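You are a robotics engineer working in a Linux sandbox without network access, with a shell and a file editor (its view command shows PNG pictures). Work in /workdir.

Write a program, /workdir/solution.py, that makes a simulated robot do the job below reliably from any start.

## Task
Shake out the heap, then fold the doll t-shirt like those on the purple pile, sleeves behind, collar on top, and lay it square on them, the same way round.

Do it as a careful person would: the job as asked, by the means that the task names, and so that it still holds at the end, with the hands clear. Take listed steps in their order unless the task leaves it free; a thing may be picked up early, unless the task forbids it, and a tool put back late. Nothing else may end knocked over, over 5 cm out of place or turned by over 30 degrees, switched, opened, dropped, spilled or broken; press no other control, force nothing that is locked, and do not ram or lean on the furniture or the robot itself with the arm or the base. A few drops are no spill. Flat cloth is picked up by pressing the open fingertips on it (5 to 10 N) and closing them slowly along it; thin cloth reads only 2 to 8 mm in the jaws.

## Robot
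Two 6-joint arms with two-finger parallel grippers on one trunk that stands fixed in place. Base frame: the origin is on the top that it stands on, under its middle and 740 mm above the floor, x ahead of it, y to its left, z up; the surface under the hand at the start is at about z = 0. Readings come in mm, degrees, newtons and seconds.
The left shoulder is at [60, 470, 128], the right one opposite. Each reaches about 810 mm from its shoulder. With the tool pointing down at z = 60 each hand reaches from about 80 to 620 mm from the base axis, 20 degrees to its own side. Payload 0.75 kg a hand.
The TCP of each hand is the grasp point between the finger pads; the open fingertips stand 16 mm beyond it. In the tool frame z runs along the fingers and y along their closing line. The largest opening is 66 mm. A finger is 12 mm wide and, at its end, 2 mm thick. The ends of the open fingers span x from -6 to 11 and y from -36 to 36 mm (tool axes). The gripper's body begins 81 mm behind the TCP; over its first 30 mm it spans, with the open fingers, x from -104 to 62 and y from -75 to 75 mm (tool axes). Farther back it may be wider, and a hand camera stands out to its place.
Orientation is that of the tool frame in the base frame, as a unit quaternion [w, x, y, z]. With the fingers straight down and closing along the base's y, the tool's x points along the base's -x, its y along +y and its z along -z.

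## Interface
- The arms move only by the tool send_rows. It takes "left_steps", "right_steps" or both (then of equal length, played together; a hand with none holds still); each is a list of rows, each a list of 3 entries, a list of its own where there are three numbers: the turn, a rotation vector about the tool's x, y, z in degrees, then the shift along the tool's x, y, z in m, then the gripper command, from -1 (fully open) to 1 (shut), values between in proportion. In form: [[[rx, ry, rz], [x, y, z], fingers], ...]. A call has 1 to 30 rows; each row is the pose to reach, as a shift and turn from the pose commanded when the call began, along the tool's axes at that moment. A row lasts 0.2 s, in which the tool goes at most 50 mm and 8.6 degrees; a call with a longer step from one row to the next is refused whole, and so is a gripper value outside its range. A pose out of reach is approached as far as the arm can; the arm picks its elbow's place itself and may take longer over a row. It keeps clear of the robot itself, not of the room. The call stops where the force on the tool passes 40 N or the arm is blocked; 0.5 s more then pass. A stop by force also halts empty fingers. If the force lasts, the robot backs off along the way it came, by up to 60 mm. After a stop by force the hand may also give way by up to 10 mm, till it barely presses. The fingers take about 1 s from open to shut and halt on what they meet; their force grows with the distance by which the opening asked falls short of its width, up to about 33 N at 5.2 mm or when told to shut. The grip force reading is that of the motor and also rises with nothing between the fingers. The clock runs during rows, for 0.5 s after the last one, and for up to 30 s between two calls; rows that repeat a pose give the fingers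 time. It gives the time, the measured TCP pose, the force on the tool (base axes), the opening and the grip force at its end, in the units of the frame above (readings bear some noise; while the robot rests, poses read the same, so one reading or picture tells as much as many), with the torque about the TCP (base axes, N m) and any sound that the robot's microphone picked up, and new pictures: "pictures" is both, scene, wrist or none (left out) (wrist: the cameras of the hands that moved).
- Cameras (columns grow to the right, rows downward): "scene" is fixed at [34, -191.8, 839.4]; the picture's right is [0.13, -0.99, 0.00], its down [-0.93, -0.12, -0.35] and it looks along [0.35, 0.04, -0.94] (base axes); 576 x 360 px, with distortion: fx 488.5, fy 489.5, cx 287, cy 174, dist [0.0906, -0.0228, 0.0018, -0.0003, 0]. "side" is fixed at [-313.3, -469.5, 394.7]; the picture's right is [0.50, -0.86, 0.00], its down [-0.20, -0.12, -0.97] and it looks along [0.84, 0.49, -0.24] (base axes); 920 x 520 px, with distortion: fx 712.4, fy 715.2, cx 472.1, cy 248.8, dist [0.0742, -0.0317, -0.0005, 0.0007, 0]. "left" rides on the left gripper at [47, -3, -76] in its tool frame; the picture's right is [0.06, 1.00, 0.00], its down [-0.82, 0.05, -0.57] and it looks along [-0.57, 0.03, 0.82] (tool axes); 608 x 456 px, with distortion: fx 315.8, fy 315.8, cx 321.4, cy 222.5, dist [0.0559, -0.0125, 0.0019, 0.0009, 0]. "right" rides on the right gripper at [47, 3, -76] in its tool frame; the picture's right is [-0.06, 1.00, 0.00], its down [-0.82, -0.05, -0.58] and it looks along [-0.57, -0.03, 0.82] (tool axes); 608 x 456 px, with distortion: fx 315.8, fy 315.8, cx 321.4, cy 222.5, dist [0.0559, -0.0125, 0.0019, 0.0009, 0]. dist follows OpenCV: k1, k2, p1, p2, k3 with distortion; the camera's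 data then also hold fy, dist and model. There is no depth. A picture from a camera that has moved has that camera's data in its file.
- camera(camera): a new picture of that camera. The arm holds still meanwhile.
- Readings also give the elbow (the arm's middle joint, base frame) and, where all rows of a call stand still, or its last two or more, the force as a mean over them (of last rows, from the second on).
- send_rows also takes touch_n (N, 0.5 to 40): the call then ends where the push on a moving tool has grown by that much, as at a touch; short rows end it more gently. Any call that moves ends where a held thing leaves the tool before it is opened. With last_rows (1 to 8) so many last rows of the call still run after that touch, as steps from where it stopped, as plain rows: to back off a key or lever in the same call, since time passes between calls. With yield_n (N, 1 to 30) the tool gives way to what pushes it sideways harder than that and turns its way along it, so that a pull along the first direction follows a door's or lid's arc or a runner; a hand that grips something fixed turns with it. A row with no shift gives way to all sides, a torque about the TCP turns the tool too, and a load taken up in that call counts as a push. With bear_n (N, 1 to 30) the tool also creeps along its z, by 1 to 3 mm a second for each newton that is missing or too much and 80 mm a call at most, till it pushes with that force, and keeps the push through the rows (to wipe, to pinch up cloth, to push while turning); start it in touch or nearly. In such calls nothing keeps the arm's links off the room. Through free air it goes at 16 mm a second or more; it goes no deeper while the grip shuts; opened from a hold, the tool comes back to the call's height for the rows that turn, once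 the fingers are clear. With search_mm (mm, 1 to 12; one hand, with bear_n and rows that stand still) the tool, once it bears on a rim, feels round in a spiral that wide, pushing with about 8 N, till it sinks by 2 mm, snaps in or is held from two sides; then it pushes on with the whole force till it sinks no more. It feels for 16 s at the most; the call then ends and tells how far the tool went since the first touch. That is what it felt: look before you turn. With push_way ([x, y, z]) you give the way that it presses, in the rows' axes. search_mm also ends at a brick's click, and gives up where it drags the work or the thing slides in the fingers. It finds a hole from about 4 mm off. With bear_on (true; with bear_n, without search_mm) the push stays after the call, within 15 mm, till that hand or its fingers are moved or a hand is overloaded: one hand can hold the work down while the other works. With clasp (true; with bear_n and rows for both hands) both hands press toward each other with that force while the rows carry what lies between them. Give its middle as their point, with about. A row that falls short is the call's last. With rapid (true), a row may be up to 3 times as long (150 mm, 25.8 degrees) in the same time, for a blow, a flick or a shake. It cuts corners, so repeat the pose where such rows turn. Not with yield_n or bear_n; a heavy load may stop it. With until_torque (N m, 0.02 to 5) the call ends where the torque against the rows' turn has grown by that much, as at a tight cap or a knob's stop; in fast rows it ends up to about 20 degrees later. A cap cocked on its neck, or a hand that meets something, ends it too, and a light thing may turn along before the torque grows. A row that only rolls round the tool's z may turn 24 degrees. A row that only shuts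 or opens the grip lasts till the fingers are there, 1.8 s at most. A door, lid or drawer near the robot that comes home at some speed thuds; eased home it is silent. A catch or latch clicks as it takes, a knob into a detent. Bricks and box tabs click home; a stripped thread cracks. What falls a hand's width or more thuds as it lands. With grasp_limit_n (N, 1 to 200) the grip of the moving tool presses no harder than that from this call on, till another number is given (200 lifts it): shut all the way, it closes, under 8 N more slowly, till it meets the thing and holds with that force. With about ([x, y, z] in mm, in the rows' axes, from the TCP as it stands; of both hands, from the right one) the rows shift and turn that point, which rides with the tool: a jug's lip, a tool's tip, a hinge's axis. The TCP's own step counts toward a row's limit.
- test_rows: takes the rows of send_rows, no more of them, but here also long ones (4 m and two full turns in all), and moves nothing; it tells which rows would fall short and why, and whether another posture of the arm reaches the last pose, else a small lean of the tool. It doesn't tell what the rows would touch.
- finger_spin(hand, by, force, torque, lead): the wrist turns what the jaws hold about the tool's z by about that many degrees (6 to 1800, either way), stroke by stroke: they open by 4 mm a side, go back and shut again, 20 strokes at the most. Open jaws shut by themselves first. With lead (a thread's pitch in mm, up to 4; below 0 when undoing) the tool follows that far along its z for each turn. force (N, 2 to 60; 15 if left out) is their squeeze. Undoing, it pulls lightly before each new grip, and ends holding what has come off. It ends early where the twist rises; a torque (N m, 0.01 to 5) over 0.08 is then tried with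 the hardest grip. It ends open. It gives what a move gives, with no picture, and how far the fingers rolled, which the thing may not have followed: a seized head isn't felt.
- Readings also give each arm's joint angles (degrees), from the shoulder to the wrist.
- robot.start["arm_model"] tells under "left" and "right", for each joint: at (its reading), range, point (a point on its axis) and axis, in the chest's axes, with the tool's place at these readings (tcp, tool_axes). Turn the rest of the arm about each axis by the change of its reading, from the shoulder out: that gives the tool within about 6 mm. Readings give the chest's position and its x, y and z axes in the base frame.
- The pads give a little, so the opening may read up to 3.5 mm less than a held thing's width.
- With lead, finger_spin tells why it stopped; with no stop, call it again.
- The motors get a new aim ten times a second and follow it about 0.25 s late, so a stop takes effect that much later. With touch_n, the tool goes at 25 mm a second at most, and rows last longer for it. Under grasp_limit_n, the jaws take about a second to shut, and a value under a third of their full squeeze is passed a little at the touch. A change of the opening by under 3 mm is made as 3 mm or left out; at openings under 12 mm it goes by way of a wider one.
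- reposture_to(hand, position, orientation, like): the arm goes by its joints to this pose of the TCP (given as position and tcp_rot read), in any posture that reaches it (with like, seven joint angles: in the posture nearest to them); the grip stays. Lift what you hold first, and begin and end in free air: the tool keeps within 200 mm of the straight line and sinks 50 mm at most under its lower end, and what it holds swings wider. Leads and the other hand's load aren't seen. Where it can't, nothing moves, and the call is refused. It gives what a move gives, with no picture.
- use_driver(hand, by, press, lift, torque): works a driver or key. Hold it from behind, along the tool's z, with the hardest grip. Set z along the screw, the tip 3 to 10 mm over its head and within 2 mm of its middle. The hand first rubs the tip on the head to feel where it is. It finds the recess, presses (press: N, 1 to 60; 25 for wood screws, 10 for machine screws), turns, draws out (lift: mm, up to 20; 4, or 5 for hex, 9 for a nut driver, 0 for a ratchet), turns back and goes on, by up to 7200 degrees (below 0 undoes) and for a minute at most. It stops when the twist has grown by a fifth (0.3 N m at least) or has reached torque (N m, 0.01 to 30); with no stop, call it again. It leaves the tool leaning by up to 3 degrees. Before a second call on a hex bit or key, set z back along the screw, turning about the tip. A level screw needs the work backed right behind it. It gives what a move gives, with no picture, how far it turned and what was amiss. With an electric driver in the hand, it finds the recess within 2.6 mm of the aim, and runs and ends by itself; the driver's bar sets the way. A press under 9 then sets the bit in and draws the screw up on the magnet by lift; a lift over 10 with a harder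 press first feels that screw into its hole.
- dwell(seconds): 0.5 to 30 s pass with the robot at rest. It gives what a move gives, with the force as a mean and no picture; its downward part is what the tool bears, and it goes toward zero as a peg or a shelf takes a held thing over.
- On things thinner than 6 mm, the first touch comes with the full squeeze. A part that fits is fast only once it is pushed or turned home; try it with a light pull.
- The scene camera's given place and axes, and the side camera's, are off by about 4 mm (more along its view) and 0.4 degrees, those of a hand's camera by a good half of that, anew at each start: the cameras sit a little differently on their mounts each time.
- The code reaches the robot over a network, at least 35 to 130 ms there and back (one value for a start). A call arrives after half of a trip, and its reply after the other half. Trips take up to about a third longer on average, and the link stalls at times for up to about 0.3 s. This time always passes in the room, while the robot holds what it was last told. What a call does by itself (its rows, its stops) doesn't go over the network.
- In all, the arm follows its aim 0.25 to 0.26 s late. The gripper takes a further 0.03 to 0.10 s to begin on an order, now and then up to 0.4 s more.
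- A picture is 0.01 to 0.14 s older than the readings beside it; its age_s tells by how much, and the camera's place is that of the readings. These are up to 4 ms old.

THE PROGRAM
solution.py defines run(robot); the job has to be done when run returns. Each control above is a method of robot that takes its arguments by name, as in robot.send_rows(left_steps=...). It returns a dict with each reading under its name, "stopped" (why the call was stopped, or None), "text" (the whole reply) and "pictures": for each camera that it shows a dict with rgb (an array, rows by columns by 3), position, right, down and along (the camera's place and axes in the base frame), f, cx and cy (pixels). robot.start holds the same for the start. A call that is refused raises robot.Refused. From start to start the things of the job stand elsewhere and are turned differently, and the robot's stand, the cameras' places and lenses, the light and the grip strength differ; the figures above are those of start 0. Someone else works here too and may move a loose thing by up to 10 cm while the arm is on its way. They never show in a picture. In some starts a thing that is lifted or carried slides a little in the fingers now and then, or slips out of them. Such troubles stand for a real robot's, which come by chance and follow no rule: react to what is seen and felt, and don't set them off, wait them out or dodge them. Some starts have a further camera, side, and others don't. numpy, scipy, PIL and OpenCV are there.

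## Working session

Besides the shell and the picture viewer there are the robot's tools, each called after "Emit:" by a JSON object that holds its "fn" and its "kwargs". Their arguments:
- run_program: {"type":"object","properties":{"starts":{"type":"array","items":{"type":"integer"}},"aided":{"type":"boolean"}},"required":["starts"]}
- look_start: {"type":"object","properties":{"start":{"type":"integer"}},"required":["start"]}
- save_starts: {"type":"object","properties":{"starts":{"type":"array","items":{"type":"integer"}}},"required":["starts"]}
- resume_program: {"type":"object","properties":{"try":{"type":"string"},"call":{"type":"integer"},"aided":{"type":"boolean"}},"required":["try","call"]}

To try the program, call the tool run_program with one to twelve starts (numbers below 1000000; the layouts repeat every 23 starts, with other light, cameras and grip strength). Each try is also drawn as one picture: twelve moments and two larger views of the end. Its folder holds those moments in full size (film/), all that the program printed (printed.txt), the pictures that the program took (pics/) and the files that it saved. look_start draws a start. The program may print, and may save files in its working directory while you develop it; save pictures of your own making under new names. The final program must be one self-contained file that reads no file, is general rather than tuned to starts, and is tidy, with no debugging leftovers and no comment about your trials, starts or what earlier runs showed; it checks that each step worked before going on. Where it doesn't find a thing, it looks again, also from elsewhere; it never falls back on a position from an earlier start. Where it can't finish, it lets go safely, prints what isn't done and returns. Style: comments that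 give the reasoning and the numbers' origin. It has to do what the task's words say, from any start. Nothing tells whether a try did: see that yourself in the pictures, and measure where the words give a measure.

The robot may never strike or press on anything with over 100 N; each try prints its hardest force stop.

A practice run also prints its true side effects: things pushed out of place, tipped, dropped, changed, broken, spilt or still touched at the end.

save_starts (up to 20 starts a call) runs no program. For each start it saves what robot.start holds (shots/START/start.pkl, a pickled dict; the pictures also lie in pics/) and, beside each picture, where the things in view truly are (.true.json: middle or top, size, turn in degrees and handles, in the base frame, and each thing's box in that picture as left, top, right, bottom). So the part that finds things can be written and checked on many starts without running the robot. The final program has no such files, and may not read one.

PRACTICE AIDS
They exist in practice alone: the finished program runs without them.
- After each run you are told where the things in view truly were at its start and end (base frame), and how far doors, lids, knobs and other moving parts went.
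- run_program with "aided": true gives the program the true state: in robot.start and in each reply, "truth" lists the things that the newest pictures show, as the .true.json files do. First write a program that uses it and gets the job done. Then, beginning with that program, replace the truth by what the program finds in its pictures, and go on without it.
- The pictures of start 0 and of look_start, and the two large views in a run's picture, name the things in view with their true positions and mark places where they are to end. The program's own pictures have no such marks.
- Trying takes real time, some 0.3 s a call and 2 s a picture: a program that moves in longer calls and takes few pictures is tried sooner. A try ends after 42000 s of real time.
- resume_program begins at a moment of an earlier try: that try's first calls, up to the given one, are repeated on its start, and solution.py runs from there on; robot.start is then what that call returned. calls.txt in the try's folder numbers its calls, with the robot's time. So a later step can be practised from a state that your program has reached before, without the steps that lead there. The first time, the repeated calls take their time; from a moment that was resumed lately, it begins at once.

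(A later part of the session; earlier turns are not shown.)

View /workdir/view/a.png

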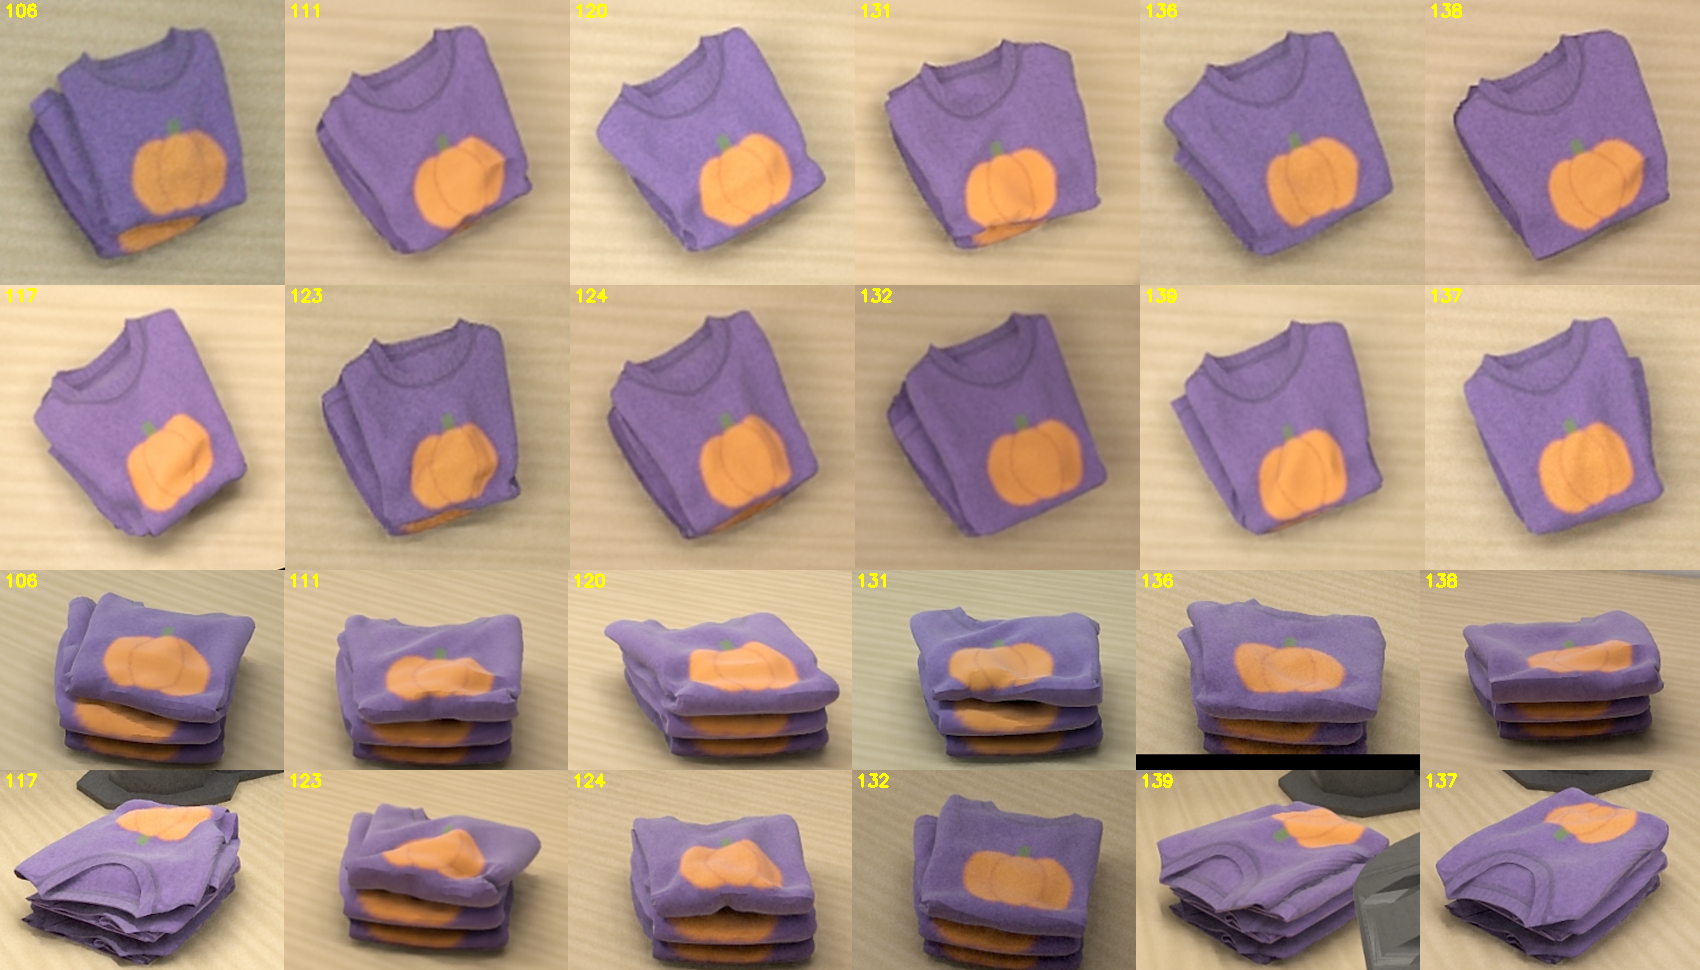

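```bash
cd /workdir && wc -l dev/main.py && sed -n 1,330p dev/main.py
```

```text
1015 dev/main.py
"""Shake out a doll t-shirt, fold it like those on the pile and lay it square on them.

The heap is lifted by its sleeves, shaken, laid face up and smoothed. Both sides are tucked under, which leaves a strip
with the sleeves behind. The strip is then lifted at its waist and drawn over the pile, which halves it, collar on top.
Folds in this cloth spring open unless two hands lead them, and the left hand cannot reach the pile's place, so the
pile is pushed to the strip for that step and pushed back afterwards.

Lengths are in mm and angles in degrees, in the base frame, unless a comment says otherwise.
"""
from collections import namedtuple

import cv2
import numpy as np
from scipy.spatial.transform import Rotation as Rot

#DEBUG


class Halt(Exception):
    """A step did not work."""


# ---------------------------------------------------------------- geometry
UP = np.array([0.0, 0.0, 1.0])
NIL = np.zeros(2)


def unit(deg):
    return np.array([np.cos(np.radians(deg)), np.sin(np.radians(deg))])


def heading(v):
    return float(np.degrees(np.arctan2(v[1], v[0])))


def wrap(deg):
    return (deg + 180.0) % 360.0 - 180.0


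def at(xy, z):
    return np.array([xy[0], xy[1], float(z)])


def leaning(lean):
    return cv2.Rodrigues(np.radians([lean[1], -lean[0], 0.0]))[0]


class Frame:
    """A place on the table. For a shirt, ahead is the way from hem to collar; its coordinates are (ahead, left)."""

    def __init__(self, origin, angle):
        self.origin, self.angle = np.array(origin, float), wrap(angle)
        self.ahead, self.left = unit(angle), unit(angle + 90.0)

    def place(self, points):
        return self.origin + np.asarray(points, float) @ np.array([self.ahead, self.left])

    def local(self, points):
        return (np.asarray(points, float) - self.origin) @ np.array([self.ahead, self.left]).T

    def toward(self, other, part):
        return Frame(self.origin + part * (other.origin - self.origin), self.angle + part * wrap(other.angle - self.angle))

    def miss(self, other):
        """How far the other frame is off: ahead, to the left and in angle."""
        return np.append(self.local(other.origin), wrap(other.angle - self.angle))


class Pose(namedtuple('Pose', 'tip yaw lean width')):
    """A hand's pose: the point between the fingertips, the way that its camera faces (across the closing line), the
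    tilt from straight down as a vector toward where the fingers point, and the opening."""

    @property
    def axes(self):
        c, s = unit(self.yaw)
        return leaning(self.lean) @ np.array([[-c, -s, 0.0], [-s, c, 0.0], [0.0, 0.0, -1.0]])

    def but(self, **changes):
        return self._replace(**changes)

    def shifted(self, xy, z=0.0):
        return self.but(tip=self.tip + at(xy, z))

    def raised(self, z):
        return self.shifted(NIL, z)

    def toward(self, other, part):
        return Pose(*(a + part * (b - a) for a, b in zip(self[:3], other[:3])), other.width)


# ---------------------------------------------------------------- the arms and their room
HANDS = ('left', 'right')
TIP, WIDEST = 16.0, 66.0  # fingertips beyond the TCP, and the largest opening, as specified
SHOULDER = {'left': np.array([60.0, 470.0, 128.0]), 'right': np.array([60.0, -470.0, 128.0])}
UPPER_ARM, FOREARM, HAND = 306.0, 300.0, 216.0  # link lengths of the arm model; HAND is wrist to fingertips
# Balls (centre in tool axes from the fingertips, radius) that cover fingers, rail, camera, motor and wrist.
HAND_BALLS = np.array([[0, 0, -20, 18], [0, 20, -60, 25], [0, -20, -60, 25], [0, 48, -108, 30], [0, -48, -108, 30],
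                       [0, 0, -115, 42], [52, 0, -92, 18], [-95, 0, -135, 38], [0, 0, -170, 42], [0, 0, -216, 48]], float)
# The workplace's fixtures: its two walls, the foot of the mast at the origin, the right arm's base plate, and the near
# corner of the leaflet, which leans on the back wall at 54 degrees.
BACK_WALL, SIDE_WALL, MAST_FOOT, BASE_PLATE, LEAFLET = 690.0, -630.0, 55.0, 118.0, (490.0, 122.0)


def radial(hand, xy):
    return heading(np.asarray(xy[:2]) - SHOULDER[hand][:2])


def elbow_of(hand, wrist):
    d = wrist - SHOULDER[hand]
    r, span = np.hypot(d[0], d[1]), np.linalg.norm(d)
    cosine = (span ** 2 + UPPER_ARM ** 2 - FOREARM ** 2) / (2 * span * UPPER_ARM)
    rise = np.arctan2(d[2], r) + np.arccos(np.clip(cosine, -1, 1))
    return SHOULDER[hand] + UPPER_ARM * at(d[:2] / r * np.cos(rise), np.sin(rise))


def wrist_angles(hand, pose):
    """The wrist's bend, the tool's roll, and how far the tool dips under the forearm's line."""
    _, closing, along = pose.axes.T
    wrist = pose.tip - HAND * along
    forearm = (wrist - elbow_of(hand, wrist)) / FOREARM
    dip = along @ np.cross(at(unit(radial(hand, wrist) + 90.0), 0.0), forearm)
    hinge = np.cross(forearm, along)
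    return np.degrees([np.arccos(np.clip(along @ forearm, -1, 1)),
                       np.arctan2(np.cross(hinge, closing) @ along, hinge @ closing), np.arcsin(np.clip(dip, -1, 1))])


def strain(hand, pose):
    """0 where the arm takes the pose with ease, else roughly how many mm it is beyond that."""
    axes = pose.axes
    wrist = pose.tip - HAND * axes[:, 2]
    elbow = elbow_of(hand, wrist)
    bend, _, dip = wrist_angles(hand, pose)
    lowest = (pose.tip[2] + HAND_BALLS[3:, :3] @ axes[2] - HAND_BALLS[3:, 3]).min()
    excess = (np.linalg.norm(wrist - SHOULDER[hand]) - 585.0,  # 20 short of the stretched arm
              150.0 - np.linalg.norm((wrist - SHOULDER[hand])[:2]),  # nearer, the hand meets its own arm
              4.0 * (bend - 120.0),  # the wrist's stop
              4.0 * (15.0 - dip),  # near a straight wrist the forearm spins round
              -512.0 - elbow[1], 240.0 - elbow[2],  # the elbow stays off the side wall and over the things on the table
              22.0 - lowest)  # the hand's body stays over the cloth
    return sum(max(0.0, e) for e in excess)


def eased(hand, pose):
    """The pose, leant toward or away from the shoulder just enough to be in easy reach."""
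    least = strain(hand, pose)
    best, outward = pose, unit(radial(hand, pose.tip))
    for extra in sorted(np.arange(-50.0, 76.0, 1.5), key=abs):
        if least == 0:
            break
        option = pose.but(lean=pose.lean + extra * outward)
        excess = strain(hand, option)
        if excess < least:
            least, best = excess, option
    return best


def balls(hand, pose):
    centres = pose.tip + HAND_BALLS[:, :3] @ pose.axes.T
    forearm = np.linspace(centres[-1], elbow_of(hand, centres[-1]), 5)[1:]
    return np.vstack([centres, forearm]), np.append(HAND_BALLS[:, 3], [38.0] * 4)


def clearance(left, right):
    (a, ra), (b, rb) = balls('left', left), balls('right', right)
    return (np.linalg.norm(a[:, None] - b, axis=-1) - ra[:, None] - rb).min()


def room(hand, pose):
    """The gap from hand and forearm to the fixtures. The mast leans backward above its foot."""
    centres, radii = balls(hand, pose)
    x, y, z = centres.T
    mast = np.hypot(x + 0.25 * np.maximum(z - 100.0, 0.0), y) - MAST_FOOT
    leaflet = np.maximum(0.81 * (LEAFLET[0] - x) + 0.59 * z, LEAFLET[1] - y)
    return (np.min([mast, leaflet, y - SIDE_WALL, BACK_WALL - x], axis=0) - radii).min()


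def rows_between(a, b, step, turn):
    ra, rb = a.axes, b.axes
    shift = np.linalg.norm(b.tip - a.tip - TIP * (rb[:, 2] - ra[:, 2]))
    return max(1, int(np.ceil(max(shift / step, np.degrees(Rot.from_matrix(ra.T @ rb).magnitude()) / turn))))


class Arms:
    """Moves the hands through poses. Rows count from the commanded pose, so that pose is tracked here."""

    def __init__(self, robot):
        self.robot = robot
        self.reading = dict(robot.start)
        self.pose = {hand: self.measured(hand) for hand in HANDS}
        self.offset = {hand: NIL for hand in HANDS}  # from a place on the scene camera's map to where the hand finds it

    def width(self, hand):
        return self.reading[hand + '_grip_width']

    def measured(self, hand):
        w, x, y, z = self.reading[hand + '_tcp_rot']
        axes = Rot.from_quat([x, y, z, w]).as_matrix()
        tip = np.array(self.reading[hand + '_position']) + TIP * axes[:, 2]
        lean = np.degrees(np.arccos(np.clip(-axes[2, 2], -1, 1))) * unit(heading(axes[:, 2]))
        yaw = heading(leaning(lean).T @ axes[:, 1]) - 90.0
        return Pose(tip, radial(hand, tip) + wrap(yaw - radial(hand, tip)), lean, self.width(hand))

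    def picture(self, camera):
        reply = self.robot.camera(camera=camera)
        self.reading.update(reply)
        return reply['pictures'][camera]

    def steps(self, hand, poses):
        base = self.pose[hand].axes
        origin = self.pose[hand].tip - TIP * base[:, 2]
        return [[np.degrees(Rot.from_matrix(base.T @ pose.axes).as_rotvec()).tolist(),
                 (base.T @ (pose.tip - TIP * pose.axes[:, 2] - origin) / 1000.0).tolist(),
                 float(np.clip(1.0 - 2.0 * pose.width / WIDEST, -1, 1))] for pose in poses]

    def play(self, rows, **options):
        """Send one pose a row for each hand; False where the robot stopped early."""
        audit(self, rows)
        for first in range(0, len(next(iter(rows.values()))), 30):
            batch = {hand: poses[first:first + 30] for hand, poses in rows.items()}
            try:
                reply = self.robot.send_rows(**{hand + '_steps': self.steps(hand, batch[hand]) for hand in batch}, **options)
            except self.robot.Refused as why:
                raise Halt(f'a move was refused: {why}')
            self.reading.update(reply)
            note(reply)
            cut_short = reply['stopped'] or 'out of reach' in reply['text']
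            for hand, poses in batch.items():
                began, self.pose[hand] = self.pose[hand], poses[-1]
                if cut_short:
                    self.pose[hand] = self.measured(hand).but(width=poses[0].width)
                elif 'bear_n' in options:  # the command has crept along its way to about 7 mm below the touch
                    way = began.axes @ options['push_way']
                    self.pose[hand] = poses[-1].but(tip=poses[-1].tip - way * (self.lag(hand)[2] + 7.0) / way[2])
            if cut_short:
                return False
        return True

    def attempt(self, ways, step=45.0, rest=0, **options):
        """Go through each hand's poses, leg by leg together, at most step mm and 8.4 degrees a row."""
        rows = {hand: [self.pose[hand]] for hand in ways}
        for leg in range(max(len(way) for way in ways.values())):
            start = {hand: rows[hand][-1] for hand in ways}
            goal = {hand: eased(hand, way[min(leg, len(way) - 1)]) for hand, way in ways.items()}
            count = max(max(rows_between(start[hand], goal[hand], 0.95 * step, 7.5),
                            int(abs(goal[hand].yaw - start[hand].yaw) / 7.5)) for hand in ways)
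            for part in np.arange(1, count + 1) / count:
                last = {hand: rows[hand][-1] for hand in ways}
                aim = {hand: eased(hand, start[hand].toward(goal[hand], part)) for hand in ways}
                pieces = max(rows_between(last[hand], aim[hand], step, 8.4) for hand in ways)
                for hand in ways:
                    rows[hand] += [last[hand].toward(aim[hand], (k + 1) / pieces) for k in range(pieces)]
        return self.play({hand: poses[1:] + poses[-1:] * rest for hand, poses in rows.items()}, **options)

    def move(self, ways, **options):
        if not self.attempt(ways, **options):
            raise Halt('a move was stopped: ' + str(self.reading['stopped'] or 'out of reach'))

    def lag(self, hand):
        return self.pose[hand].tip - self.measured(hand).tip

    def allowing(self, ways):
        """The soft joints sag and trail, at full reach by 30 mm: these ways with as much added as the hands are now off."""
        return {hand: [pose.but(tip=pose.tip + np.clip(self.lag(hand), -40, 40)) for pose in way] for hand, way in ways.items()}

    def press(self, rows, force):
        """Play rows while the fingertips bear down on what is under them."""
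        down = np.mean([self.pose[hand].axes.T @ -UP for hand in rows], axis=0)
        return self.play(rows, bear_n=force, push_way=(down / np.linalg.norm(down)).tolist())

    def pinch(self, hands):
        """Gather flat cloth: a second to build up 7 N, then close slowly, with a slight shift that keeps rows short."""
        for hand in hands:  # one at a time, as a call has one way to press for both
            self.press({hand: [self.pose[hand]] * 5}, 7.0)
        parts = [0.0, 0.0, 0.14, 0.28, 0.42, 0.56, 0.68] + [1.0] * 4
        poses = {hand: self.pose[hand] for hand in hands}
        if not self.press({hand: [pose.shifted((4.0 * part - 2.0) * unit(pose.yaw + 90.0)).but(width=(1 - part) * pose.width)
                                  for part in parts] for hand, pose in poses.items()}, 7.0):
            self.press({hand: [self.pose[hand].but(width=0.0)] * 5 for hand in hands}, 7.0)


# Out of the scene camera's sight of the working area; ALOFT also bares the right side, where the pile lies.
PARK = {'left': Pose(np.array([300.0, 390.0, 190.0]), -20.0, NIL, 44.0),
        'right': Pose(np.array([380.0, -480.0, 190.0]), 0.0, NIL, 44.0)}
ALOFT = Pose(np.array([450.0, -505.0, 360.0]), 0.0, np.array([45.0, 0.0]), WIDEST)


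def park(arms, aloft=False):
    """Rise over everything on the table (the full pile is 75 high), then draw aside."""
    goals = dict(PARK, right=ALOFT) if aloft else PARK
    arms.move({hand: [pose.but(tip=at(pose.tip, max(pose.tip[2], 95.0))), goals[hand]] for hand, pose in arms.pose.items()},
              step=48)


# ---------------------------------------------------------------- seeing: pictures become maps of the table
CELL = 2.0
ORIGIN = np.array([0.0, -660.0])
GRID = np.stack(np.meshgrid(np.arange(370) * CELL, np.arange(500) * CELL, indexing='ij'), -1) + ORIGIN
NOTHING = np.zeros(GRID.shape[:2], bool)


def project(picture, points):
    d = points - picture['position']
    depth = d @ picture['along']
    x, y = d @ picture['right'] / np.maximum(depth, 1), d @ picture['down'] / np.maximum(depth, 1)
    k1, k2, p1, p2, k3 = picture.get('dist', np.zeros(5))
    r2 = np.minimum(x * x + y * y, 2.5)  # farther out the lens's polynomial would fold back into the picture
    gain = 1 + r2 * (k1 + r2 * (k2 + r2 * k3))
    u = picture['cx'] + picture['f'] * (x * gain + 2 * p1 * x * y + p2 * (r2 + 2 * x * x))
    v = picture['cy'] + picture.get('fy', picture['f']) * (y * gain + p1 * (r2 + 2 * y * y) + 2 * p2 * x * y)
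    return np.where(depth > 1, u, -1).astype(np.float32), v.astype(np.float32)


class View:
    """What a picture shows of a level plane at this height. Cells that are neither cloth nor wood are unknown."""
    LAYERS = ('purple', 'orange', 'cloth', 'wood')

    def __init__(self, picture, height, offset=NIL, hidden=NOTHING):
        self.camera, self.height = np.array(picture['position']), height
        u, v = project(picture, np.dstack([GRID + offset, np.full(GRID.shape[:2], height)]))
        rgb = cv2.GaussianBlur(picture['rgb'].astype(np.float32), (0, 0), 0.6)
        self.inside = (u >= 0) & (v >= 0) & (u <= rgb.shape[1] - 1) & (v <= rgb.shape[0] - 1)
        # Ratios of colours do not change with shade. log(blue / green) is about 0.5 on the cloth, 0 on the robot,
        # -0.3 on the wood and below -0.5 on the print; log(red / blue) is 0.5 on the wood and over 0.9 on the print.
        tone = np.log(cv2.remap(rgb, u, v, cv2.INTER_LINEAR) + 4.0)
        blue, red, shown = tone[..., 2] - tone[..., 1], tone[..., 0] - tone[..., 1], self.inside & ~hidden
        self.purple = shown & (blue > 0.14) & (red > 0.08)
        self.orange = shown & (blue < -0.42) & (red - blue > 0.84)
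        self.cloth = self.purple | self.orange | (shown & (red > 0.36))
        self.wood = shown & ~self.cloth & (blue < -0.12) & (tone[..., 1] > np.log(64.0))
```

```bash
cd /workdir && sed -n 330,680p dev/main.py
```

```text
    @property
    def known(self):
        return self.cloth | self.wood

    def fill(self, other):
        for layer in self.LAYERS + ('inside',):
            setattr(self, layer, np.where(self.inside, getattr(self, layer), getattr(other, layer)))


def sample(field, points):
    index = np.clip(np.round((points - ORIGIN) / CELL).astype(int), 0, np.array(field.shape) - 1)
    return field[index[..., 0], index[..., 1]]


def depth_map(mask, known=True):
    """Distance to the mask's edge, positive inside. Borders with unknown cells do not count as its edge."""
    inside, outside = (cv2.distanceTransform(m.astype(np.uint8), cv2.DIST_L2, 5) for m in (mask | np.logical_not(known), ~mask))
    return CELL * np.clip(np.where(mask, inside, -outside), -100, 100)


def blobs(mask, least):
    """The mask's connected parts of at least this area, largest first, without specks and holes."""
    mask = cv2.morphologyEx(mask.astype(np.uint8), cv2.MORPH_OPEN, cv2.getStructuringElement(cv2.MORPH_ELLIPSE, (5, 5)))
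    contours = sorted(cv2.findContours(mask, cv2.RETR_EXTERNAL, cv2.CHAIN_APPROX_NONE)[0], key=cv2.contourArea, reverse=True)
    return [cv2.drawContours(np.zeros_like(mask), [contour], -1, 1, -1) > 0
            for contour in contours if cv2.contourArea(contour) * CELL ** 2 >= least]


def purple_things(view):
    return [blob for blob in blobs(view.cloth, 3000.0) if (view.purple & blob).sum() > 0.4 * blob.sum()]


def outline(mask):
    contour = max(cv2.findContours(mask.astype(np.uint8), cv2.RETR_EXTERNAL, cv2.CHAIN_APPROX_NONE)[0], key=len)
    return contour[:, 0, ::-1] * CELL + ORIGIN


def offset_between(view, other, xy, radius, reach):
    """The shift from where one view has the purple round xy to where the other has it, and how well they then agree.

    Arms and cameras are each off by some mm. A hand's camera shares its hand's error, so its view is the one to aim by.
    """
    cells = int(reach / CELL)
    seen = (2 * other.purple.astype(np.float32) - 1) * other.known * (np.linalg.norm(GRID - xy[:2], axis=-1) < radius)
    i, j = np.nonzero(seen)
    if not len(i):
        return NIL, 0.0
    expected = np.pad(np.clip(depth_map(view.purple, view.known) / 4.0, -1, 1) * view.known, cells).astype(np.float32)
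    window = np.s_[i.min():i.max() + 1 + 2 * cells, j.min():j.max() + 1 + 2 * cells]
    seen = seen[i.min():i.max() + 1, j.min():j.max() + 1]
    overlap = cv2.matchTemplate(np.abs(expected[window]), np.abs(seen), cv2.TM_CCORR)
    score = cv2.matchTemplate(expected[window], seen, cv2.TM_CCORR) / np.maximum(overlap, 0.3 * len(i))
    shifts = -CELL * np.stack(np.meshgrid(*[np.arange(-cells, cells + 1)] * 2, indexing='ij'), -1)
    # Along a straight edge all shifts fit alike; the small price on length then picks the shortest.
    best = np.unravel_index(np.argmax(score - 0.09 * (shifts ** 2).sum(-1) / reach ** 2), score.shape)
    return shifts[best], float(score[best])


def overlook(arms, hand, spot):
    """A picture of the spot by the hand's camera, which sees it 24 degrees off the tool's axis, just over the fingers."""
    out, distance = radial(hand, spot), np.linalg.norm(spot - SHOULDER[hand][:2])
    stand = np.clip(distance - 100.0, 260.0, 560.0)
    lean = np.degrees(np.arctan2(distance - stand, 210.0)) - 24.0
    arms.move({hand: [Pose(at(SHOULDER[hand][:2] + stand * unit(out), 210.0), out, lean * unit(out), WIDEST)]}, step=48)
    return arms.picture(hand)


# ---------------------------------------------------------------- seeing: patterns fitted to the maps
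def mirrored(side):
    return [(a, -b) for a, b in reversed(side)]


def edge_points(line):
    """Points and outward normals along a line that runs anticlockwise round the cloth."""
    points, normals = [], []
    for a, b in zip(np.array(line[:-1], float), np.array(line[1:], float)):
        length = np.linalg.norm(b - a)
        count = max(2, int(length / 10))
        points += [a + (b - a) * (k + 0.5) / count for k in range(count)]
        normals += [np.array([b[1] - a[1], a[0] - b[0]]) / length] * count
    return np.array(points), np.array(normals)


def fit_edges(parts, centre, reach, angles):
    """The frame in which lines best match the edges of their masks, and the mean misfit.

    parts holds (mask, known, line). The first line's middle is sought within reach of centre.
    """
    patterns = [edge_points(line) for _, _, line in parts]
    anchor = patterns[0][0].mean(0)
    probes = [(np.where(known, depth_map(mask, known), np.nan),
               np.vstack([points - 4 * normals, points + 4 * normals]) - anchor, np.repeat([4.0, -4.0], len(points)))
              for (mask, known, _), (points, normals) in zip(parts, patterns)]

    def misfit(spots, angle):  # a stray edge counts 15 at most and an unknown one 4, as a poor match
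        turning = np.array([unit(angle), unit(angle + 90.0)])
        errors = np.hstack([np.abs(sample(depth, spots[:, None] + points @ turning) - wanted) for depth, points, wanted in probes])
        return np.nan_to_num(np.minimum(errors, 15.0), nan=4.0).mean(1)

    def best_of(centre, reach, step, choices):
        spots = centre + np.stack(np.meshgrid(*[np.arange(-reach, reach + 0.1, step)] * 2), -1).reshape(-1, 2)
        table = np.array([misfit(spots, angle) for angle in choices])
        k, n = np.unravel_index(table.argmin(), table.shape)
        return table[k, n], spots[n], choices[k]

    _, spot, angle = best_of(centre, reach, 7.0, angles)
    cost, spot, angle = best_of(spot, 9.0, 1.5, angle + np.arange(-6.0, 6.1, 1.0))
    return Frame(Frame(spot, angle).place(-anchor), angle), float(cost)


def fit_near(parts, guess, reach, swing):
    centre = guess.place(edge_points(parts[0][2])[0].mean(0))
    return fit_edges(parts, centre, reach, guess.angle + np.arange(-swing, swing + 1.0, 6.0))


# The shirt's pattern, measured on it as it lies flat, from the middle between the collar's two points.
LENGTH, HALF_WIDTH = 338.0, 128.0
COLLAR_SIDE = [(-9.0, 18.0), (0.0, 41.0), (-20.0, 74.0)]
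COLLAR = mirrored(COLLAR_SIDE) + COLLAR_SIDE
# A folded shirt of the pile and its print, from its middle. Each is 20 thick, and its face is rounded.
FOLDED_SIDE = [(74.0, 15.0), (84.0, 38.0), (72.0, 52.0), (66.0, 72.0), (40.0, 80.0), (-66.0, 73.0), (-86.0, 59.0)]
PRINT_SIDE = [(-25.0, 28.0), (-45.0, 46.0), (-72.0, 46.0), (-86.0, 32.0)]
Look = namedtuple('Look', 'face rim mark')  # the height of the top face's rim, its outline and the print's
PILE = Look(33.0, *(mirrored(side) + side + mirrored(side)[:1] for side in (FOLDED_SIDE, PRINT_SIDE)))
STACK_FACE = 60.0  # with the new shirt on it

Sight = namedtuple('Sight', 'view mask')
Shirt = namedtuple('Shirt', 'frame length misfit')


def footprint(pile, margin):
    return (np.abs(pile.local(GRID)) < np.array([82.0, 82.0]) + margin).all(-1)


def see_shirt(arms, pile, height, spots=()):
    """The loose shirt: the largest purple thing beside the pile. A hand looks at spots that the scene camera misses."""
    park(arms)
    hidden = footprint(pile, 20.0)
    view = View(arms.picture('scene'), height, hidden=hidden)
    truths(arms, 'LOOK')
    for spot in spots:
        if sample(depth_map(view.inside), spot) < 10.0:
            hand = 'left' if spot[1] > -60.0 else 'right'
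            picture = overlook(arms, hand, spot)
            offset, _ = offset_between(view, View(picture, height, hidden=hidden), spot, 230.0, 32.0)
            log(' fill', spot, offset, _)
            view.fill(View(picture, height, offset, hidden))
            park(arms)
    found = purple_things(view)
    if not found:
        raise Halt('the shirt is not to be seen')
    return Sight(view, found[0])


def see_lying(arms, pile, guess, height, left=HALF_WIDTH, right=HALF_WIDTH):
    """Find collar and hem of the shirt that lies near the guess, with its sides so far from its middle."""
    spots = guess.place([(0.0, 0.0), (-15.0, 65.0), (-15.0, -65.0), (-LENGTH, left), (-LENGTH, -right)])
    sight = see_shirt(arms, pile, height, spots)
    collar, collar_misfit = fit_near([(sight.mask, sight.view.known, COLLAR)], guess, 42.0, 18.0)
    edge = Frame(collar.origin, guess.angle).local(outline(sight.mask))
    length = -edge[np.abs(edge[:, 1]) < 8.0, 0].min(initial=0.0)
    skirt = [(70.0, left), (0.0, left), (0.0, -right), (70.0, -right)]
    hem, hem_misfit = fit_near([(sight.mask, sight.view.known, skirt)], Frame(collar.origin - length * guess.ahead, guess.angle), 56.0, 18.0)
    axis = collar.origin - hem.origin
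    log('lying', collar.origin, collar.angle, collar_misfit, '|', hem.origin, hem.angle, hem_misfit, '|', heading(axis), np.linalg.norm(axis))
    return sight, Shirt(Frame(collar.origin, heading(axis)), float(np.linalg.norm(axis)), max(collar_misfit, hem_misfit))


def top_face(view, mask):
    """The mask without the side that the camera sees under the face, which takes up two thirds of the height."""
    side = (view.camera[:2] - GRID) * 0.67 * view.height / view.camera[2]
    return mask & sample(mask | ~view.known, GRID + side)


def fit_pile(view, look):
    """Fits of the look round each print in the view, as (frame, misfit)."""
    for mark in blobs(view.orange, 1200.0):  # a quarter of a print
        near = view.cloth & (np.linalg.norm(GRID - GRID[mark].mean(0), axis=-1) < 190.0)
        if (view.purple & near).sum() > mark.sum():
            known = view.wood | near
            yield fit_edges([(top_face(view, near), known, look.rim), (mark, known, look.mark)], GRID[near].mean(0), 63.0,
                            np.arange(0.0, 360.0, 6.0))


def see_pile(arms, look, guess=None, hidden=NOTHING):
    """The pile by the scene camera or, where that shows too little of it, by the right hand's: first from over the
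    guess, then from over three spots that cover the arm's reach between them."""
    park(arms, aloft=True)
    for spot in [None] + ([guess.origin] if guess else []) + [(350.0, -440.0), (350.0, -280.0), (520.0, -420.0)]:
        view = View(arms.picture('scene') if spot is None else overlook(arms, 'right', np.array(spot)), look.face, hidden=hidden)
        pile, misfit = min(fit_pile(view, look), key=lambda fit: fit[1], default=(None, np.inf))
        log('PILE', *(() if pile is None else (pile.origin, pile.angle, misfit, view.known[footprint(pile, 0.0)].mean())))
        truths(arms, ' rel', pile)
        if misfit < 7.0 and view.known[footprint(pile, 0.0)].mean() > 0.65:
            return pile
    raise Halt('the pile is not to be seen')


def learn_look(arms, pile):
    """The look of the pile with the new shirt on it, by which it is followed from now on."""
    park(arms, aloft=True)
    view = View(arms.picture('scene'), STACK_FACE, hidden=~footprint(pile, 90.0))
    things, marks = purple_things(view), blobs(view.orange, 1200.0)
    if not things or not marks:
        raise Halt('the folded shirt is not to be seen')
    lines = []
    for mask in (top_face(view, things[0]), marks[0]):
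        corners = cv2.approxPolyDP(pile.local(outline(mask)).astype(np.float32), 3.0, True)[:, 0]
        corners = corners[::1 if cv2.contourArea(corners, oriented=True) > 0 else -1]
        lines.append(np.vstack([corners, corners[:1]]))
    log('STACK', lines[0].astype(int).tolist())
    return Look(STACK_FACE, *lines)


# ---------------------------------------------------------------- pinching, carrying and letting go
Grasp = namedtuple('Grasp', 'pose spot cost')
# The jaws read 0 when empty, 1.4 on a fold of one ply, 3 to 5 on one of front and back, and 6 to 8 with a flap as well.
EMPTY, TWO_PLIES, FOUR_PLIES = 0.5, 2.2, 5.3


def grasp_options(hand, mask, spot, closings, facing, width):
    """Pinches near the spot, best first: along one of the closing directions, with the camera within 90 degrees of
    facing, and with the fingers' whole way on the cloth, even if they land 5 mm off."""
    depth = depth_map(mask)
    centres = spot + np.stack(np.meshgrid(*[np.arange(-40.0, 41.0, 2.0)] * 2), -1).reshape(-1, 2)
    options = []
    for closing in closings:
        line = np.linspace(-width / 2, width / 2, 12)[:, None] * unit(closing)
        cost = np.linalg.norm(centres - spot, axis=1)
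        for side in (-11.0, 0.0, 11.0):
            under = sample(depth, centres[:, None] + line + side * unit(closing + 90.0))
            cost += 2.0 * np.maximum(0.0, (under <= 0).mean(1) * width - 4.0)
            if len(closings) > 1:  # where there is a choice, stay along the edge, off the heap's other layers
                cost += 0.15 * under.max(1)
        centre = centres[cost.argmin()]
        twist = wrap(facing + (closing - facing) % 180.0 - 90.0 - radial(hand, centre))
        yaw = radial(hand, centre) + twist
        for tilt in np.arange(-35.0, 51.0, 5.0):  # tilted about the closing line, so that both fingertips touch
            pose = Pose(at(centre, 0.0), yaw, tilt * unit(yaw), width)
            excess = strain(hand, pose.raised(3.0))  # up to 30 is eased by a lean of 8 degrees, which a pinch just bears
            if abs(twist) < 148 and abs(wrist_angles(hand, pose)[1]) < 155 and room(hand, pose) > 10 and excess < 30:
                options.append(Grasp(pose, spot, cost.min() + 0.03 * abs(twist) + 0.004 * (tilt - 5.0) ** 2 + excess))
    return sorted(options, key=lambda grasp: grasp.cost)


def choose(options):
    pairs = sorted(((a, b) for a in options['left'] for b in options['right']), key=lambda p: p[0].cost + p[1].cost)
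    for left, right in pairs[:3000]:
        if clearance(left.pose, right.pose) > 40:
            return {'left': left, 'right': right}
    raise Halt('the two hands cannot both reach the shirt')


def take(arms, sight, options, plies=TWO_PLIES, height=0.0, nudges=None):
    """Pinch the cloth with both hands, again where they hold too little. Returns where on the map they hold it."""
    grasps = choose(options)
    log(' grasp', [(hand, g.pose.tip[:2], round(g.pose.yaw), g.pose.lean) for hand, g in grasps.items()])
    arms.move({hand: [grasp.pose.raised(95.0), grasp.pose.raised(35.0 + height)] for hand, grasp in grasps.items()})
    aims = {}
    for hand, (pose, _, _) in grasps.items():
        if pose.lean @ unit(pose.yaw) < 27.0:  # tilted more, the camera looks too flat, and the last offset serves
            offset, match = offset_between(sight.view, View(arms.picture(hand), sight.view.height), pose.tip, 60.0, 24.0)
            log(' offset', hand, offset, match * 100)
            if match < 0.6:
                raise Halt('the shirt is no longer where it was seen')
            arms.offset[hand] = offset
        # Under the press the soft arm slides outward and along its lean.
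        aims[hand] = pose.shifted(arms.offset[hand] - 2.0 * unit(radial(hand, pose.tip)) - 0.1 * pose.lean)
    for enough in (plies, plies, EMPTY):
        arms.move({hand: [aim.raised(18.0 + height)] for hand, aim in aims.items()})
        arms.move({hand: [aim.shifted(np.clip(arms.lag(hand), -12, 12), 10.0 + height)] for hand, aim in aims.items()})
        arms.pinch(aims)
        rep(arms, 'pinch', aims)
        log('  miss', [arms.measured(hand).tip[:2] - arms.offset[hand] - grasps[hand].pose.tip[:2] for hand in aims])
        aims = {hand: aim for hand, aim in aims.items() if arms.width(hand) < enough}
        if not aims:
            return {hand: arms.measured(hand).tip[:2] - arms.offset[hand] for hand in HANDS}
        for hand, aim in aims.items():  # wider and, unless told otherwise, toward the cloth's edge, where its plies join
            closing = unit(aim.yaw + 90.0)
            nudge = np.clip((grasps[hand].spot - grasps[hand].pose.tip[:2]) @ closing, -5.0, 5.0) * closing
            aims[hand] = aim.shifted(nudges[hand] if nudges else nudge).but(width=aim.width + 6.0)
        opened = {hand: arms.pose[hand].but(width=aim.width) for hand, aim in aims.items()}
        arms.move({hand: [opened[hand].raised(10.0), opened[hand].raised(30.0), aim.raised(30.0 + height)] for hand, aim in aims.items()})
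    raise Halt('the fingers closed empty')


def carry(arms, ways, **options):
    arms.move(ways, **options)
    if min(arms.width(hand) for hand in ways) < EMPTY:
        raise Halt('the shirt slipped from the fingers')


def together(*stations):
    return {hand: [station[hand] for station in stations] for hand in HANDS}


def let_go(arms, aways):
    """Open just enough to free the fold, and leave by the given way, so that the fingers do not lift it again."""
    opened = {hand: arms.pose[hand].but(width=28.0) for hand in aways}
    arms.move({hand: [opened[hand], opened[hand].shifted(5.0 * away, 2.0), opened[hand].shifted(17.0 * away, 45.0)]
               for hand, away in aways.items()}, step=16)


def slip_off(arms, back):
    """Leave a fold that the leaning fingers lie under: open about the lower finger and draw out sideways."""
    ways = {}
    for hand, pose in arms.pose.items():
        upper = pose.axes[:, 1] * np.sign(pose.axes[2, 1])
        opened = pose.but(tip=pose.tip + 12.0 * abs(upper[2]) * upper, width=30.0)
        ways[hand] = [opened, opened.shifted(24.0 * back, 14.0), opened.shifted(26.0 * back, 50.0)]
    arms.move(ways, step=12)


def release(arms, floor):
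    """After a failed step: lower whatever is still held to this height, let go of it and draw the hands clear."""
    holding = {hand: pose for hand, pose in arms.pose.items() if pose.width == 0 and arms.width(hand) >= EMPTY}
    if holding:
        arms.attempt({hand: [pose.but(tip=at(pose.tip, min(pose.tip[2], floor)))] for hand, pose in holding.items()}, step=30)
    arms.attempt({hand: [pose.but(width=44.0)] for hand, pose in arms.pose.items()}, rest=2)
    park(arms)


def press_and_slide(arms, rows):
    """Slide cloth with 5 N on the open fingertips of both hands. The poses lie a row apart, 10 mm over the touch."""
    arms.move({hand: [poses[0].raised(75.0), poses[0]] for hand, poses in rows.items()})
    if not arms.press({hand: [eased(hand, pose) for pose in poses[:1] * 4 + poses + poses[-1:]] for hand, poses in rows.items()}, 5.0):
        raise Halt('a hand was stopped on the cloth')
    rep(arms, 'slid')


# ---------------------------------------------------------------- shaking out and smoothing
# Where the shirt is spread: lying across in front of the robot, so that the left hand has both shoulders in reach and
# the right hand both corners of the hem.
SPREAD = Frame((345.0, 98.0), 75.0)
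SPAN = 172.0  # half the distance between the pinches on the cuffs that leaves the shirt just taut


def abreast(centre, z, half, turn=0.0, leans=(24.0, 24.0)):
    """Both hands shut, facing each other on a line that is turned so far from the base's y."""
    out = unit(90.0 + turn)
    return {hand: Pose(at(np.array(centre) + side * half * out, z), turn - side * 90.0, -side * inward * out, 0.0)
            for hand, side, inward in zip(HANDS, (1, -1), leans)}


def shake_out(arms, sight):
    """Take the heap by its two farthest ends, where the sleeves stick out; lift, shake and lay it down."""
    edge = outline(sight.mask)
    spans = np.linalg.norm(edge[:, None] - edge, axis=-1)
    ends = sorted(edge[list(np.unravel_index(spans.argmax(), spans.shape))], key=lambda p: -p[1])
    # The fingers close along the cuffs, roughly across the line between the ends; along it they catch the body too.
```

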